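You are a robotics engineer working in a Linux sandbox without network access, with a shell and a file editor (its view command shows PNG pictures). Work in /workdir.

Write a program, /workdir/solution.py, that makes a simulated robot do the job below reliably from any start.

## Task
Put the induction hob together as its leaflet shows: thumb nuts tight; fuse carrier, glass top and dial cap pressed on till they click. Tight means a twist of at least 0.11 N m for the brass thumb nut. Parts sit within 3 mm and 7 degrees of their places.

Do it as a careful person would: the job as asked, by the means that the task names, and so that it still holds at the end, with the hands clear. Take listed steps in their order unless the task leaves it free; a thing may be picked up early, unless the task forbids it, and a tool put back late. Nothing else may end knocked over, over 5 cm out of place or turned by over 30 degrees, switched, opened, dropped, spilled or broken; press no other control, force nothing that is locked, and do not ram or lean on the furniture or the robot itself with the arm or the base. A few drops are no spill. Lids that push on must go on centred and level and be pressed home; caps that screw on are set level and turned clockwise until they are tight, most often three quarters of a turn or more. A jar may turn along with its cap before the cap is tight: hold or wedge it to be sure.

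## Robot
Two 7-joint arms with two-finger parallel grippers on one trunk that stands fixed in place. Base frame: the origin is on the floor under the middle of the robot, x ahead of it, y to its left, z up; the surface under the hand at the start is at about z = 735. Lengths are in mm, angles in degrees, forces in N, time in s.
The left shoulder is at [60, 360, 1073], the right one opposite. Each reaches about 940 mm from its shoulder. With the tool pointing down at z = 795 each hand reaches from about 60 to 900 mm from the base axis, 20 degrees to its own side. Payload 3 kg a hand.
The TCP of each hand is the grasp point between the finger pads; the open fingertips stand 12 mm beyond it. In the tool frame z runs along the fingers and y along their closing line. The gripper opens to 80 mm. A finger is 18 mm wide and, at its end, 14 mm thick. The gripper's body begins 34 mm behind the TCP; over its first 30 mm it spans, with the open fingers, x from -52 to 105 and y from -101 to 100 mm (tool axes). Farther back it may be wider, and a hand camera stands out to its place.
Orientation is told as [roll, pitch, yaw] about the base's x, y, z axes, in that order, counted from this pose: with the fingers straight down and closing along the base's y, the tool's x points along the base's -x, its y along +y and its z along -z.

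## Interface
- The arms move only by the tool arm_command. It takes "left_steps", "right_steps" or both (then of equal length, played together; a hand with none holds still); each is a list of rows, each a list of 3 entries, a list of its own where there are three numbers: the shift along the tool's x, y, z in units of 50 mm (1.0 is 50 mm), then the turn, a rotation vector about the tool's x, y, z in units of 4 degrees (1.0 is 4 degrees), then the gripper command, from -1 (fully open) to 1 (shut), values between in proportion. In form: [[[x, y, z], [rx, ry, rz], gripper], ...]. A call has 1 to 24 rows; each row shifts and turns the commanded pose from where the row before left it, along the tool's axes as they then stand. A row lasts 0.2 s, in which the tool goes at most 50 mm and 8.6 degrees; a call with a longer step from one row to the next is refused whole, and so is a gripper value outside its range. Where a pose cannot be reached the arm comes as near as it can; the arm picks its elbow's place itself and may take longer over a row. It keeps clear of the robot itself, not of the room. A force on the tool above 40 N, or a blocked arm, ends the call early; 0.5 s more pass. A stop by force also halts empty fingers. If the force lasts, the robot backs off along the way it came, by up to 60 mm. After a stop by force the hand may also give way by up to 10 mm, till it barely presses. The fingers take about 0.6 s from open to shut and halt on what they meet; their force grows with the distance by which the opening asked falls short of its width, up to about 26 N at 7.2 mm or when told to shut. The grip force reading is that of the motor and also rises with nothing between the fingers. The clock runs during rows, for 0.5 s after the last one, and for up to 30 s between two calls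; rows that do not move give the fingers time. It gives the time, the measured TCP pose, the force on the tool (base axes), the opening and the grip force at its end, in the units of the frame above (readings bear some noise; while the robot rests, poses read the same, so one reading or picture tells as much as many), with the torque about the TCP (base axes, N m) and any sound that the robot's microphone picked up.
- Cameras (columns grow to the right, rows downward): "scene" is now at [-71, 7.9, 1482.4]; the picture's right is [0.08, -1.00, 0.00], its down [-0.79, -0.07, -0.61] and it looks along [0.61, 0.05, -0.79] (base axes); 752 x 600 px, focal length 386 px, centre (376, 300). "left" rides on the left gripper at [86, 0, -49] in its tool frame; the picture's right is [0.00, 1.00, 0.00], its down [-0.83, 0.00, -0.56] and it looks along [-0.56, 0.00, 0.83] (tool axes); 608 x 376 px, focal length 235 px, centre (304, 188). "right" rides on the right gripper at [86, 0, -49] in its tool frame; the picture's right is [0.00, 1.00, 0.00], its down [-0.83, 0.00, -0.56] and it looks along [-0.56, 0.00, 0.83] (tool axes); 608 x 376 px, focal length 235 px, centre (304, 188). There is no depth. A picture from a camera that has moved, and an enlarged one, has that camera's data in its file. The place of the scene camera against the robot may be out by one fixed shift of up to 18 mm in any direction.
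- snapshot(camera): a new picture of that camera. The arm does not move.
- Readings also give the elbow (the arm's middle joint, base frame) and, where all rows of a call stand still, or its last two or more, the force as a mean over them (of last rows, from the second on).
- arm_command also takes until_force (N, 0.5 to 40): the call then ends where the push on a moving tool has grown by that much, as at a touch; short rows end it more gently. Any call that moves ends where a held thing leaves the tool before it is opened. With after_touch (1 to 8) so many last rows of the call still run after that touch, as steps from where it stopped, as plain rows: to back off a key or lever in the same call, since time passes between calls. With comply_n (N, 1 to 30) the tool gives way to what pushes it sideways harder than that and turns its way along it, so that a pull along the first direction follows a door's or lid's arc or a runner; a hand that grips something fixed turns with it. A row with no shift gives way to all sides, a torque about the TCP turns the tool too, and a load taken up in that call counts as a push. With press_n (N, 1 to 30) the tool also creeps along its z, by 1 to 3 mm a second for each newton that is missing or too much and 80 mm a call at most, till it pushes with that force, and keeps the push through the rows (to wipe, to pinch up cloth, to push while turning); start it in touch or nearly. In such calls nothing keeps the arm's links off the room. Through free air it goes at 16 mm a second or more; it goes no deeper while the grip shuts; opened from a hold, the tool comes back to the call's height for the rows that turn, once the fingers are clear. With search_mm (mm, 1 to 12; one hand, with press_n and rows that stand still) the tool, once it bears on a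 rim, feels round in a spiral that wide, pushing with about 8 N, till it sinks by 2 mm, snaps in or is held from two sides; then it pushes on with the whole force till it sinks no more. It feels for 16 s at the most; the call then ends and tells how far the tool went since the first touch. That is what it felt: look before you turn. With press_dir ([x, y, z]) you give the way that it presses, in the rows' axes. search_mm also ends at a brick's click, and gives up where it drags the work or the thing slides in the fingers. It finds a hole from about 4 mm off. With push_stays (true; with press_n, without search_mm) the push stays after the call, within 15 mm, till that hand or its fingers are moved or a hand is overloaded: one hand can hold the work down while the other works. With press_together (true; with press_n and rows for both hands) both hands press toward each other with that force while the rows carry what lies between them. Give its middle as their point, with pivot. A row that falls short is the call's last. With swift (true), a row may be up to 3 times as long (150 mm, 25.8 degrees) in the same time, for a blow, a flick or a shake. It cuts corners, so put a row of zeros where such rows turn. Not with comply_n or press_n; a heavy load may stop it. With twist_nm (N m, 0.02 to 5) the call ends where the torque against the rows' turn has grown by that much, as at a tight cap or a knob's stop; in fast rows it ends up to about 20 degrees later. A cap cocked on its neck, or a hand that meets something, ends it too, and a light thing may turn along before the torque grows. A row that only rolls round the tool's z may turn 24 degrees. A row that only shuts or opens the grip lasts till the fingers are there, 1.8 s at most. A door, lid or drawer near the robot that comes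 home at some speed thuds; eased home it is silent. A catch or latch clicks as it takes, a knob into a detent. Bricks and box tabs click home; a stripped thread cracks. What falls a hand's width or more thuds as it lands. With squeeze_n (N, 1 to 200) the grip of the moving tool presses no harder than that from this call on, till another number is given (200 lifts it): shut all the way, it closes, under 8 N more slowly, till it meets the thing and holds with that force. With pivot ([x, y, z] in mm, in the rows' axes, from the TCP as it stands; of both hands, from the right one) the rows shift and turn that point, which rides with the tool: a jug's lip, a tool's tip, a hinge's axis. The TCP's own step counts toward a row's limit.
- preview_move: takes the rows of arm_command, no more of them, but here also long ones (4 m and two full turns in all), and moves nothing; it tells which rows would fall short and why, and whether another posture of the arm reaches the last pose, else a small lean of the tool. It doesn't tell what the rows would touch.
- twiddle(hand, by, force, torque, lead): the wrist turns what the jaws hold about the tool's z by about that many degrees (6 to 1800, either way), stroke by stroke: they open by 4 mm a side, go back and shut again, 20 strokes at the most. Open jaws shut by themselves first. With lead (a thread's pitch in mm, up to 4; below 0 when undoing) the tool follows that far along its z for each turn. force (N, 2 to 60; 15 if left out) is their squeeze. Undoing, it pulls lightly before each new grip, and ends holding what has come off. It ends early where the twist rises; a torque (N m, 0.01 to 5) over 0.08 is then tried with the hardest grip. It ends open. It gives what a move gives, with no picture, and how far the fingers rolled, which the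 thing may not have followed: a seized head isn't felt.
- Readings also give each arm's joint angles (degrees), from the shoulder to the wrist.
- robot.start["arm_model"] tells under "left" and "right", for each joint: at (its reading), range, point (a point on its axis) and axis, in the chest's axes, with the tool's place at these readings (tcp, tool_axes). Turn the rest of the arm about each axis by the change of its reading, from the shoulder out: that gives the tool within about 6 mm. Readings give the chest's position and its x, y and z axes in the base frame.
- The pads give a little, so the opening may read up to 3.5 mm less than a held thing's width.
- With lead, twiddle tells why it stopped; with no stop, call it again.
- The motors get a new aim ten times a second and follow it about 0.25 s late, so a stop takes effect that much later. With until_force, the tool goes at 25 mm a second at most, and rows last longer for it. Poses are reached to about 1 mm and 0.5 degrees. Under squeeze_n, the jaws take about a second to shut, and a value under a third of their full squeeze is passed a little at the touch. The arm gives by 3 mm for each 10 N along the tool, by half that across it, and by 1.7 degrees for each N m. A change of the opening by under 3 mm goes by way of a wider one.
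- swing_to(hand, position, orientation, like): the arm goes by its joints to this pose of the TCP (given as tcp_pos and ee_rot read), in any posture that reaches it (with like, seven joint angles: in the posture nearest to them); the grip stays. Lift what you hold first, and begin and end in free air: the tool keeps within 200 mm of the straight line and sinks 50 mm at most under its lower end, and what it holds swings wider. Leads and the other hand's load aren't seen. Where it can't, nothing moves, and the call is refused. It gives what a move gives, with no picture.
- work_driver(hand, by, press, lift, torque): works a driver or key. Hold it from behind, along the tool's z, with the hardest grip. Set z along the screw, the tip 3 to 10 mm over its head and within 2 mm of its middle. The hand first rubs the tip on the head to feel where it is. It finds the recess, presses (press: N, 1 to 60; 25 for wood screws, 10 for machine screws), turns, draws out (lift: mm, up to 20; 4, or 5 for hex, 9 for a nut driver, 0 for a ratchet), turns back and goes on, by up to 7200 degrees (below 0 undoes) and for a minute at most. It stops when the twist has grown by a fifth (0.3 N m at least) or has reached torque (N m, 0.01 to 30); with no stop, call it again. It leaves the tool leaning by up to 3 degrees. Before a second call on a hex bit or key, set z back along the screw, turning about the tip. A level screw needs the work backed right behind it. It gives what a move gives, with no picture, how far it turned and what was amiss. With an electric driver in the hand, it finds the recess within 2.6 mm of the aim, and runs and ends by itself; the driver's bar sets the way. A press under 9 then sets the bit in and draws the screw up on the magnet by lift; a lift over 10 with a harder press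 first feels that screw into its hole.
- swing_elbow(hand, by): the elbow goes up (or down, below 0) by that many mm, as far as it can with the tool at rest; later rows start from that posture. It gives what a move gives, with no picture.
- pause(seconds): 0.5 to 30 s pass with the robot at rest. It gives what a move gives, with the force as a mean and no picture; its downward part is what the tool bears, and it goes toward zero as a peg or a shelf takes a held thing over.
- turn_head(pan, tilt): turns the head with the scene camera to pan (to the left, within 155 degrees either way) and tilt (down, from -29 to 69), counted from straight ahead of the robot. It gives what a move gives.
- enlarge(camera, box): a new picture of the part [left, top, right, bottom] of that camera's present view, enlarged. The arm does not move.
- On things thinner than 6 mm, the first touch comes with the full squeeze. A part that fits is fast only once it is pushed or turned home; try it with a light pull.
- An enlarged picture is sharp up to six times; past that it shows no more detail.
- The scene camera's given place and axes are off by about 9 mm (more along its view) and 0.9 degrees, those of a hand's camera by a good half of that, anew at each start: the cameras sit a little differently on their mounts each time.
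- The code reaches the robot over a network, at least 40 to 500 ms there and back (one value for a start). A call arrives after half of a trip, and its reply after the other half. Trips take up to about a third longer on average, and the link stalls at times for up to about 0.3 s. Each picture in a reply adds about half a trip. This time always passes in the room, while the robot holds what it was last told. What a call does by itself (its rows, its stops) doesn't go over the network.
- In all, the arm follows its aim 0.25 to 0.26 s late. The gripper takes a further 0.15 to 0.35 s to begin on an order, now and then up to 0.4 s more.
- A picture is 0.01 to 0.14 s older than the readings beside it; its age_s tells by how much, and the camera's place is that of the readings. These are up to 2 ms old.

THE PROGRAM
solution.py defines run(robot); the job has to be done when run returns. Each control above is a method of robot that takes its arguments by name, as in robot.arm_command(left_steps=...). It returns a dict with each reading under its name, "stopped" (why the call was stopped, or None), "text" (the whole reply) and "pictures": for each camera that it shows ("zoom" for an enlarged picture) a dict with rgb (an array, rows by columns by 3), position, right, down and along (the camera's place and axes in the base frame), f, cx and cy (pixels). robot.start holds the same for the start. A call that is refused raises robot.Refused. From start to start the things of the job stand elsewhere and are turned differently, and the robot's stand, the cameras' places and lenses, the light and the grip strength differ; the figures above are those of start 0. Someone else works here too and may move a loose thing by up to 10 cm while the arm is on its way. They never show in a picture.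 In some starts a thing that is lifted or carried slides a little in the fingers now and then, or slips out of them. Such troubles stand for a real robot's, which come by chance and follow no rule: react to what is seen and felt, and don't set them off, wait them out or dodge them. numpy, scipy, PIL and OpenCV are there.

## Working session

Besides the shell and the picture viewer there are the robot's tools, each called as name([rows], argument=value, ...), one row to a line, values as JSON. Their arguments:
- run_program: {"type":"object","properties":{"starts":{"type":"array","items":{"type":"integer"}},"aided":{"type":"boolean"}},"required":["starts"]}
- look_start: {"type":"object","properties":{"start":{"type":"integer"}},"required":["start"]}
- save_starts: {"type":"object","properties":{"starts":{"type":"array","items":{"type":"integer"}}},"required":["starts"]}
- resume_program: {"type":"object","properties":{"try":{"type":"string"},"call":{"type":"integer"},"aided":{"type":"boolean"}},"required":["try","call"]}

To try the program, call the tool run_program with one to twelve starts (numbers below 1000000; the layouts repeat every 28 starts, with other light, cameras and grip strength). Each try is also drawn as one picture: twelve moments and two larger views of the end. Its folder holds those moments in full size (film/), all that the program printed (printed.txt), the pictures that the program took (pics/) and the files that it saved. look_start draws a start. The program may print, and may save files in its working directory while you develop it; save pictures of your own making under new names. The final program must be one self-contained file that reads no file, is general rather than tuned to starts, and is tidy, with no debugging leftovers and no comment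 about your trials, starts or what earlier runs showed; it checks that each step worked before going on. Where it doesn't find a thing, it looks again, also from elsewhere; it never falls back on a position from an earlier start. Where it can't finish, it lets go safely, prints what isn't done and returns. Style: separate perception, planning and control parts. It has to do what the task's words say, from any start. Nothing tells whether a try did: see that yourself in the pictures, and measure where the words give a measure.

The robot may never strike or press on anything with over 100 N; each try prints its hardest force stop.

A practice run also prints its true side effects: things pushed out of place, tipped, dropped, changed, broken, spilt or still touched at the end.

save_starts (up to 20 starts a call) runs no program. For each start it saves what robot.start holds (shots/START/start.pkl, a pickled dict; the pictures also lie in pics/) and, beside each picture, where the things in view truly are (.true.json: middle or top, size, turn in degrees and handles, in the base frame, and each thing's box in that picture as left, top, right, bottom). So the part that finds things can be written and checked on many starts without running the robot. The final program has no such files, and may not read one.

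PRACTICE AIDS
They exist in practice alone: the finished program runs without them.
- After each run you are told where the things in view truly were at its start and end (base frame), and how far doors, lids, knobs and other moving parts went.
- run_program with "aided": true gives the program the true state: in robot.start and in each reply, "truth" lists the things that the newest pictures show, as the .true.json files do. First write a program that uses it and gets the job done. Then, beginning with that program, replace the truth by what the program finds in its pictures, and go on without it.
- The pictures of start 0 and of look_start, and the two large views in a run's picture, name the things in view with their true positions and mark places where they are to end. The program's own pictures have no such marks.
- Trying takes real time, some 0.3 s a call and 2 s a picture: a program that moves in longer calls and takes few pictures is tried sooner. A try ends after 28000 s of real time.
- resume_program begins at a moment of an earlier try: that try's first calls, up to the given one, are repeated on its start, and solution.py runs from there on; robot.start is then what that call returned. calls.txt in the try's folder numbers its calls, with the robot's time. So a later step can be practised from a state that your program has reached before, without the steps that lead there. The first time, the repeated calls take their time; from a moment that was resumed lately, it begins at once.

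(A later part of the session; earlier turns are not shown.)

```bash
cd /workdir; cat src/z_job.py dev/harness.py dev/t6.py lg.sh
```

```text
# ======================================================================================
# The job, in the leaflet's order
# ======================================================================================

class Job:
    """The base is filled while it stands on the glass, where both hands reach it; then it goes back on the table."""
    SHIFT = 62.0  # how far the glass can be moved along its rest
    TRIES = 6

    def __init__(self, crew):
        self.crew, self.scene = crew, crew.scene
        self.finder = Finder(crew)
        self.handler, self.pair = Handler(crew, self.finder), Pair(crew, self.finder)
        self.base, self.glass, self.rest = map(self.scene.first, ("base", "glass", "rest"))
        self.parts, self.checked = {}, set()  # the part of each seat that has been begun; the seats found right
        self.shifts, self.cleared = [0.0, self.SHIFT, -self.SHIFT], False

    def undone(self):
        return [seat for seat in LEAFLET if seat not in self.checked or self.parts[seat] not in self.scene.parents]

    def next_step(self):
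        """The step that is due, with its arguments; None when all is done."""
        seat = next(iter(self.undone()), None)
        on_table = self.base.pose[2, 3] < self.scene.table.z + 10 and not self.handler.holder(self.base)
        on_glass = not on_table and not self.handler.holder(self.base)
        if seat is None:
            return None
        if not self.cleared:
            return self.clear_round_glass,
        if seat is LEAFLET[0] and not on_glass:
            return self.raise_base,
        if seat.kind == "glass":
            return (self.close, seat) if on_table else (self.lower_base,)
        return self.mount, seat

    def run(self):
        """Does step after step; after trouble it sets things right and does the step that is then due."""
        troubles, lost = collections.Counter(), []
        while step := self.next_step():
            try:
                if lost:
                    self.empty_hands()
                    self.finder.find_again(lost[-1].body, lost[-1].near)
                    lost.pop()
                else:
                    step[0](*step[1:])
            except Trouble as trouble:
                troubles[step] += 1
                if troubles[step] == self.TRIES:
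                    raise
                lost += [trouble] * isinstance(trouble, Lost)
                self.back_off()

    def back_off(self):
        if self.pair.grips:
            self.pair.release()
        for hand in self.crew.hands:
            if hand.tool[2, 3] < self.scene.table.z + 180:
                hand.rise(50, 10)

    def empty_hands(self):
        for hand in self.crew.hands:
            if hand.load:
                self.handler.put_aside(hand.load, [(hand.reach, hand.grip)], self.holds(hand.load))

    def holds(self, body):
        return holds_of(self.crew.reaches, body.kind, 19)[:40]

    def working_relief(self, body, *others):
        """The relief as it will be with the base on the glass, without that body."""
        home = raised(self.rest.pose, SHAPES["rest"].high[2])
        stack = [Body("glass", home), Body("base", raised(home, SHAPES["glass"].high[2]))]
        return Relief(self.scene.table, [*self.scene.without(body, self.glass, self.base), *stack, *others])

    def crowded(self):
        """The parts that the hands could not take once the base is on the glass."""
        near = [body for body in self.scene.loose() if distance(body.pose, self.rest.pose) < 330]
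        return [body for body in near if not can_take(holds_of(self.crew.reaches, body.kind, 28), body.pose, self.working_relief(body))]

    def clear_away(self, body):
        """Moves a part to a place where the glass and the base will not be in the way."""
        swept = [Body("glass", self.rest.pose @ pose_of((shift, 0, 28))) for shift in (self.SHIFT, -self.SHIFT)]
        later = self.working_relief(body, Body("base", self.base.pose), *swept)
        self.handler.put_aside(body, holds_of(self.crew.reaches, body.kind), self.holds(body), later)

    def shift_glass(self, shift):
        crew, scene = self.crew, self.scene
        if abs(apply(inverse(self.rest.pose), self.glass.pose[:3, 3])[0] - shift) < 12:
            return
        goal = glass_on_rest(self.rest.pose, shift, Relief(scene.table, [self.base]))
        for body in scene.loose():
            if overlap(body, Body("glass", raised(goal, -1))) > 0:
                self.clear_away(body)
        self.pair.lay(goal)

    def clear_round_glass(self):
        """Gets the parts out from under the glass and from close beside it; the glass is shifted to uncover them."""
        crew, scene = self.crew, self.scene
        self.empty_hands()
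        while self.shifts and (scene.missing() or self.crowded()):
            shift = self.shifts[0]
            self.shift_glass(shift)
            for across in (-80, 0, 80) if shift else ():
                if scene.missing():
                    spot = apply(self.rest.pose, (-np.sign(shift) * 135, across, 8))
                    scene.bodies += self.finder.inspect(spot, scene.missing(), scene.bodies, 210, 65)
            for body in self.crowded():
                if can_take(holds_of(crew.reaches, body.kind), body.pose, crew.relief(body)):
                    self.clear_away(body)
            self.shifts.pop(0)
        self.shift_glass(0.0)
        self.cleared = True

    def raise_base(self):
        goals = [self.glass.pose @ flat_pose(0, 0, SHAPES["glass"].high[2])]
        self.handler.set_down(*self.handler.fetch(self.base, holds_of(self.crew.reaches, "base"), goals))

    def part_for(self, seat):
        if seat not in self.parts:
            free = [body for body in self.scene.loose(seat.kind) if body not in self.parts.values()]
            if not free:
                self.finder.search(self.finder.overview())
                raise Trouble(f"the {seat.kind} has not been found")
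            self.parts[seat] = free[0]
        return self.parts[seat]

    def mount(self, seat):
        """Puts one part on, fastens it and checks it."""
        handler, link, body = self.handler, self.crew.link, self.part_for(seat)
        if not handler.holder(body):
            self.empty_hands()
        self.checked.discard(seat)
        link.sounds.clear()
        hand = handler.seat(body, seat)
        if seat.fastening == "thread":
            self.tighten(hand)
        handler.let_go(hand, 45)
        off, turned = handler.error(body, seat, hand)
        if (seat.fastening == "click" and not link.clicked()) or off > 1.6 or turned > 3.5:
            hand = handler.press(body, 25 if seat.fastening == "click" else 6, hand)
            off, turned = handler.error(body, seat, hand)
        if off > 2.2 or turned > 5:
            raise Trouble(f"the {seat.kind} does not sit right")
        self.checked.add(seat)

    def tighten(self, hand):
        for _ in range(3):
            reply = self.crew.link.call("twiddle", hand=hand.side, by=1080, force=15, torque=0.15, lead=1.5)
            if reply["stopped"]:
                break

    def lower_base(self):
        crew, base, handler = self.crew, self.base, self.handler
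        hand = handler.holder(base)

        def plan():
            holds = [(hand.reach, hand.grip)] if hand else hub_holds(crew.reaches)
            return plan_stand(crew.reaches, holds, None if hand else base.pose, self.glass.pose, crew.relief(base))

        carry = plan() if hand else handler.take(base, plan)
        if carry is None:
            raise Trouble("there is no place on the table for the base")
        handler.set_down(handler.holder(base), carry.goal)

    def close(self, seat):
        self.pair.put_on(seat)
        self.parts[seat], self.scene.parents[self.glass] = self.glass, self.base
        self.checked.add(seat)

import json, time, traceback
NAMES={'hob base':'base','hob fan rotor':'rotor','hob fan bracket':'bracket','air guide':'guide','hob main board':'main board','hob heat sink':'sink','mains inlet':'inlet','vent grille':'grille','hob coil':'coil','green key board':'key board','display module':'display','red fuse carrier':'fuse','brass thumb nut':'nut','hob glass top':'glass','hob dial cap':'cap','heat sensor':'sensor','hob parts rack':'rack','glass rest':'rest'}
def lines(o): return [l[:230] for l in o['text'].split('\n') if not l.startswith(('left_','right_','clock','chest','head','left joints','right joints','stopped','picture')) and l.strip()]
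def show(pose): return ' '.join(f'{v:.1f}' for v in np.r_[pose[:3,3],Rotation.from_matrix(pose[:3,:3]).as_euler('xyz',degrees=True)])
class DEV: seen={}; rec=None; n=0; truth=[]; clock=0; log=None; t0=time.process_time(); trials=[]; crew=None; job=None
def log(*a):
    DEV.log=DEV.log or open('log.txt','w'); print(f'[{DEV.n} {DEV.clock:.0f}s]',*a,file=DEV.log,flush=True)
def record(name,k,o):
    DEV.rec=DEV.rec or open('replies.jsonl','w')
    r={a:b for a,b in o.items() if a not in('pictures','truth')}; r['pictures']={c:{a:b for a,b in p.items() if a!='rgb'} for c,p in o.get('pictures',{}).items()}; r['n']=DEV.n
    print(json.dumps([name,k,r],default=lambda v:np.asarray(v).tolist()),file=DEV.rec,flush=True)
_recognise=recognise
def recognise(wanted,*a,**k):
    r=_recognise(wanted,*a,**k); log('  recognise',wanted[0] if len(wanted)==1 else '',len(a[0]),'views:',', '.join(f'{b.kind} {m:.2f} @{b.centre[0]:.0f},{b.centre[1]:.0f}' for b,m in r.items())); return r
_call=Link.call
def _logged(self,name,**k):
    DEV.n+=1
    try: o=_call(self,name,**k)
    except Trouble as t: log('  refused',t); raise
    DEV.clock=o.get('clock',DEV.clock)
    if o.get('truth'):
        DEV.truth=o['truth']
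        for t in o['truth']: DEV.seen[(t['name'],tuple(t['centre']))]=t
    record(name,k,o)
    if name not in('snapshot','enlarge'):
        opts={a:b for a,b in k.items() if 'steps' not in a and a not in('like','orientation','position','hand')}; L=[l for l in lines(o) if 'ran' not in l[:5]]
        sides=[s for s in('left','right') if s+'_steps' in k or k.get('hand')==s]; st=o['stopped'] or ''
        if 'changed by as much' in st: st='TOUCH'
        if opts or L or st or name!='arm_command' or len(sides)>1: log('  .',name[:5],*opts.items(),*[f"{s[0]} z {o[s+'_tcp_pos'][2]} F {o[s+'_force']} w {o[s+'_gripper_width']}" for s in sides],st[:230],*L)
    return o
Link.call=_logged
def overlay(pic,body,others):
    im=((pic.rgb[...,::-1]/255.)**.7*255).astype('uint8'); m=EdgeMatch(body,pic,others,1.0)
    if len(m.pixels):
        for q,o in zip(m.pixels,m.misses(.7)[1]>.14): cv2.circle(im,(int(q[0]*16),int(q[1]*16)),10,(255,255,0) if o else (255,0,255),-1,cv2.LINE_AA,4)
    return im
_trial=Scene.trial
def _logtrial(self,body,pose,pictures,*a,**k):
    r=_trial(self,body,pose,pictures,*a,**k); DEV.trials.append((r,pictures)); return r
Scene.trial=_logtrial
def _fitlog(tag,scene,body,pose,extra):
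    if not DEV.trials: return
    pictures=DEV.trials[0][1]; ims=[overlay(p,Body(body.kind,pose),[b for b in scene.bodies if b is not body]) for p in pictures[-2:]]
    cv2.imwrite(f'f{DEV.n:04d}_{body.kind[:5].replace(" ","")}.jpg',np.hstack([cv2.resize(i,(608,376)) for i in ims]),[1,80])
    log('  '+tag,body.kind,'/'.join(f'{r[0]:.2f}' for r,_ in DEV.trials),extra); DEV.trials=[]
_refit=Scene.refit
def _logrefit(self,body,pictures,*a,**k):
    before=body.pose; DEV.trials=[]; ok=_refit(self,body,pictures,*a,**k); pose=body.pose if ok else max(DEV.trials,key=lambda t:t[0][0])[0][1]
    _fitlog('fit' if ok else 'FIT-FAIL',self,body,pose,'d '+show(inverse(before)@pose)); return ok
Scene.refit=_logrefit
_see=Handler.see_load
def _logsee(self,hand,*a):
    before=hand.hold; DEV.trials=[]; body=hand.load
    try: _see(self,hand,*a)
    finally: _fitlog('held',self.scene,body,body.pose,'d '+show(inverse(before)@hand.hold)+f' w {hand.opening}')
Handler.see_load=_logsee
def traced(cls,name,before=None,after=None):
    f=getattr(cls,name); static=isinstance(cls.__dict__[name],staticmethod)
    def g(*a,**k):
        if before: log(name,before(*a))
        r=f(*a,**k)
        if after: log(name,'->',after(r,*a))
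        return r
    setattr(cls,name,staticmethod(g) if static else g)
traced(Handler,'grasp',lambda s,h,b,g,o:f'{b.kind} {h.side} lean {g.lean} skew {g.skew} handle {g.handle.width} open {o:.0f} {truth_vs(b)}')
traced(Handler,'set_down',lambda s,h,g:f'{h.load.kind} {show(g)}')
traced(Handler,'lower',None,lambda r,*a:f'{r:.1f} of {a[1].entry}')
traced(Handler,'error',None,lambda r,s,b,seat,h:f'{b.kind} {r[0]:.1f} mm {r[1]:.1f} deg {truth_vs(b)}')
traced(Handler,'press',lambda s,b,f,*a:f'{b.kind} {f}')
traced(Finder,'find_again',lambda s,b,n:f'{b.kind} {n.round()}',lambda r,s,b,n:f'{show(b.pose)} {truth_vs(b)}')
_init=Trouble.__init__
def _loginit(self,*a):
    _init(self,*a); log('TROUBLE',*a,'@',' '.join(f'{f.name}:{f.lineno}' for f in traceback.extract_stack()[-7:-1] if f.name not in('g','__init__')))
Trouble.__init__=_loginit
def truth_vs(body):
    T=[t for t in DEV.truth if NAMES.get(t['name'])==body.kind]
    if not T: return ''
    t=min(T,key=lambda t:np.linalg.norm(np.subtract(t['centre'],body.centre))); return f"vs truth {np.round(body.centre-t['centre'],1)} yaw {wrap(yaw_of(body.pose)-t['yaw'],SYMMETRY.get(body.kind,360) or 1):.1f} tilt {t['tilt']}"
def save_state(crew,name,job=None):
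    sc=crew.scene; json.dump(dict(n=DEV.n,table=[sc.table.pose.tolist(),sc.table.half.tolist()],bodies=[(b.kind,b.pose.tolist(),sc.bodies.index(sc.parents[b]) if b in sc.parents else None) for b in sc.bodies],truth=list(DEV.seen.values()),
      parts=[(LEAFLET.index(s),sc.bodies.index(b)) for s,b in job.parts.items()] if job else [],start={k:crew.link.robot.start[k] for k in('arm_model','chest position')},
      hands=[(h.mount.offset.tolist(),h.bias.tolist(),h.asked,h.mount.table) for h in crew.hands]),open(f's_{name}.json','w'),default=lambda v:np.asarray(v).tolist()); log('STATE',name)
def load_state(robot,path):
    d=json.load(open(path)); crew=Crew.__new__(Crew); robot.start.update(d['start']) if 'arm_model' not in robot.start else None
    crew.link=Link(robot); crew.hands=[Hand(crew.link,s) for s in('left','right')]; crew.reaches=[h.reach for h in crew.hands]; crew._relief=None,None
    crew.scene=sc=Scene(Table(*map(np.array,d['table']))); sc.bodies=[Body(k,np.array(p)) for k,p,_ in d['bodies']]
    sc.parents={b:sc.bodies[r[2]] for b,r in zip(sc.bodies,d['bodies']) if r[2] is not None}; crew.surveyed=True; DEV.n=d['n']
    for h,(m,b,a,t) in zip(crew.hands,d['hands']): h.mount.offset,h.bias,h.asked,h.mount.table=np.array(m),np.array(b),a,None if t is None else np.array(t,np.float32)
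    job=Job(crew); job.parts={LEAFLET[s]:sc.bodies[b] for s,b in d['parts']}; return crew,job

traced(Job,'shift_glass',lambda s,x:f'{x}')
traced(Job,'clear_away',lambda s,b:f'{b.kind} {apply(inverse(s.rest.pose),b.centre).round()}')
traced(Job,'clear_round_glass',None,lambda r,s:(save_state(s.crew,'clear',s),s.scene.missing())[1])
traced(Job,'raise_base',None,lambda r,s:save_state(s.crew,'base',s))
traced(Job,'lower_base',None,lambda r,s:save_state(s.crew,'stand',s))
traced(Job,'close',None,lambda r,s,seat:save_state(s.crew,'glass',s))
traced(Job,'mount',None,lambda r,s,seat:save_state(s.crew,f'{LEAFLET.index(seat):02d}{seat.kind[:4]}',s))
def run(robot):
    crew=Crew(robot); record('start',{},robot.start)
    try:
        Survey(crew).run(); sc=crew.scene; save_state(crew,'survey')
        log('missing',sc.missing(),'table',sc.table.z,sc.first('base').pose[2,3],[show(h.mount.offset) for h in crew.hands],'cpu',time.process_time()-DEV.t0)
        job=Job(crew); job.TRIES=2; skip=set(); und=job.undone; job.undone=lambda:[s for s in und() if s not in skip]
        while True:
            try: job.run(); break
            except Trouble:
                step=job.next_step(); log('GIVE UP',step[0].__name__,step[1:] and step[1].kind); job.back_off(); job.empty_hands()
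                if step[0]==job.mount: skip.add(step[1])
                elif step[0]==job.clear_round_glass and job.shifts: job.shifts=[]
                else: break
    except Exception: log(traceback.format_exc()[-900:])
    log('cpu',time.process_time()-DEV.t0)
#!/bin/sh
# usage: lg.sh RUN [from-call [to-call]] : key lines of a log
grep -E "missing|TROUBLE|GIVE|lower ->|error ->|grasp|FIT-FAIL|heard|find_again|press |set_down|reach|swing|twidd|shift_gl|clear_|Error|cpu" /workdir/runs/$1/log.txt | awk -v a=${2:-0} -v b=${3:-99999} '{n=substr($1,2)+0; if(n>=a&&n<=b||$1!~/^\[/)print}' | sed 's/ vs truth / T/; s/ skew 0//; s/ tilt 0$//' | cut -c1-${W:-150}
```

```bash
cd /workdir; python3 - <<'E'
import json
for s in ('4','0'):
    for l in open(f'runs/022_start{s}/replies.jsonl'):
        n,k,r=json.loads(l)
        if n=='twiddle':
            print(s,r['n'],r['stopped'],'|',[x for x in r['text'].split('\n') if not x.startswith(('left_','right_','clock','chest','head','left j','right j','stopped'))], r[k['hand']+'_tcp_pos'][2], r[k['hand']+'_gripper_width'])
E
tail -c 1500 runs/022_start4/printed.txt; ls runs/022_start4 | grep -v '^f[0-9]' | head -50
```

```text
4 727 None | ['fingers rolled: 1010.0', 'strokes: 7'] 853.6 28.2
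4 728 None | ['fingers rolled: 900.0', 'strokes: 6'] 852.5 28.3
4 729 the twist at the wrist rose to the torque asked for | ['fingers rolled: 570.0', 'strokes: 6'] 852.3 28.0
4 760 None | ['fingers rolled: 1020.0', 'strokes: 7'] 854.7 28.4
4 761 None | ['fingers rolled: 900.0', 'strokes: 6'] 852.8 28.4
4 762 the twist at the wrist rose to the torque asked for | ['fingers rolled: 633.0', 'strokes: 6'] 852.5 28.1
4 794 None | ['fingers rolled: 1080.0', 'strokes: 7'] 854.1 28.2
4 795 None | ['fingers rolled: 1000.0', 'strokes: 7'] 854.0 28.2
4 796 the twist at the wrist rose to the torque asked for | ['fingers rolled: 103.0', 'strokes: 3'] 854.4 28.8
0 668 None | ['fingers rolled: 1060.0', 'strokes: 7'] 854.1 28.3
0 669 None | ['fingers rolled: 900.0', 'strokes: 6'] 853.2 28.3
0 670 the twist at the wrist rose to the torque asked for | ['fingers rolled: 272.0', 'strokes: 4'] 853.1 28.2
0 709 None | ['fingers rolled: 1010.0', 'strokes: 7'] 854.0 28.5
0 710 None | ['fingers rolled: 900.0', 'strokes: 6'] 852.6 28.5
0 711 the twist at the wrist rose to the torque asked for | ['fingers rolled: 261.0', 'strokes: 4'] 852.5 28.0
0 743 None | ['fingers rolled: 1080.0', 'strokes: 7'] 853.6 28.5
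0 744 None | ['fingers rolled: 950.0', 'strokes: 6'] 852.4 28.5
0 745 the twist at the wrist rose to the torque asked for | ['fingers rolled: 249.0', 'strokes: 5'] 852.7 28.1
calls.txt
film
film.png
log.txt
pics
printed.txt
replies.jsonl
s_00guid.json
s_01roto.json
s_02brac.json
s_03main.json
s_04fuse.json
s_06gril.json
s_07inle.json
s_08coil.json
s_09sens.json
s_10nut.json
s_11nut.json
s_12nut.json
s_13key .json
s_14disp.json
s_base.json
s_clear.json
s_glass.json
s_stand.json
s_survey.json
solution.py
```

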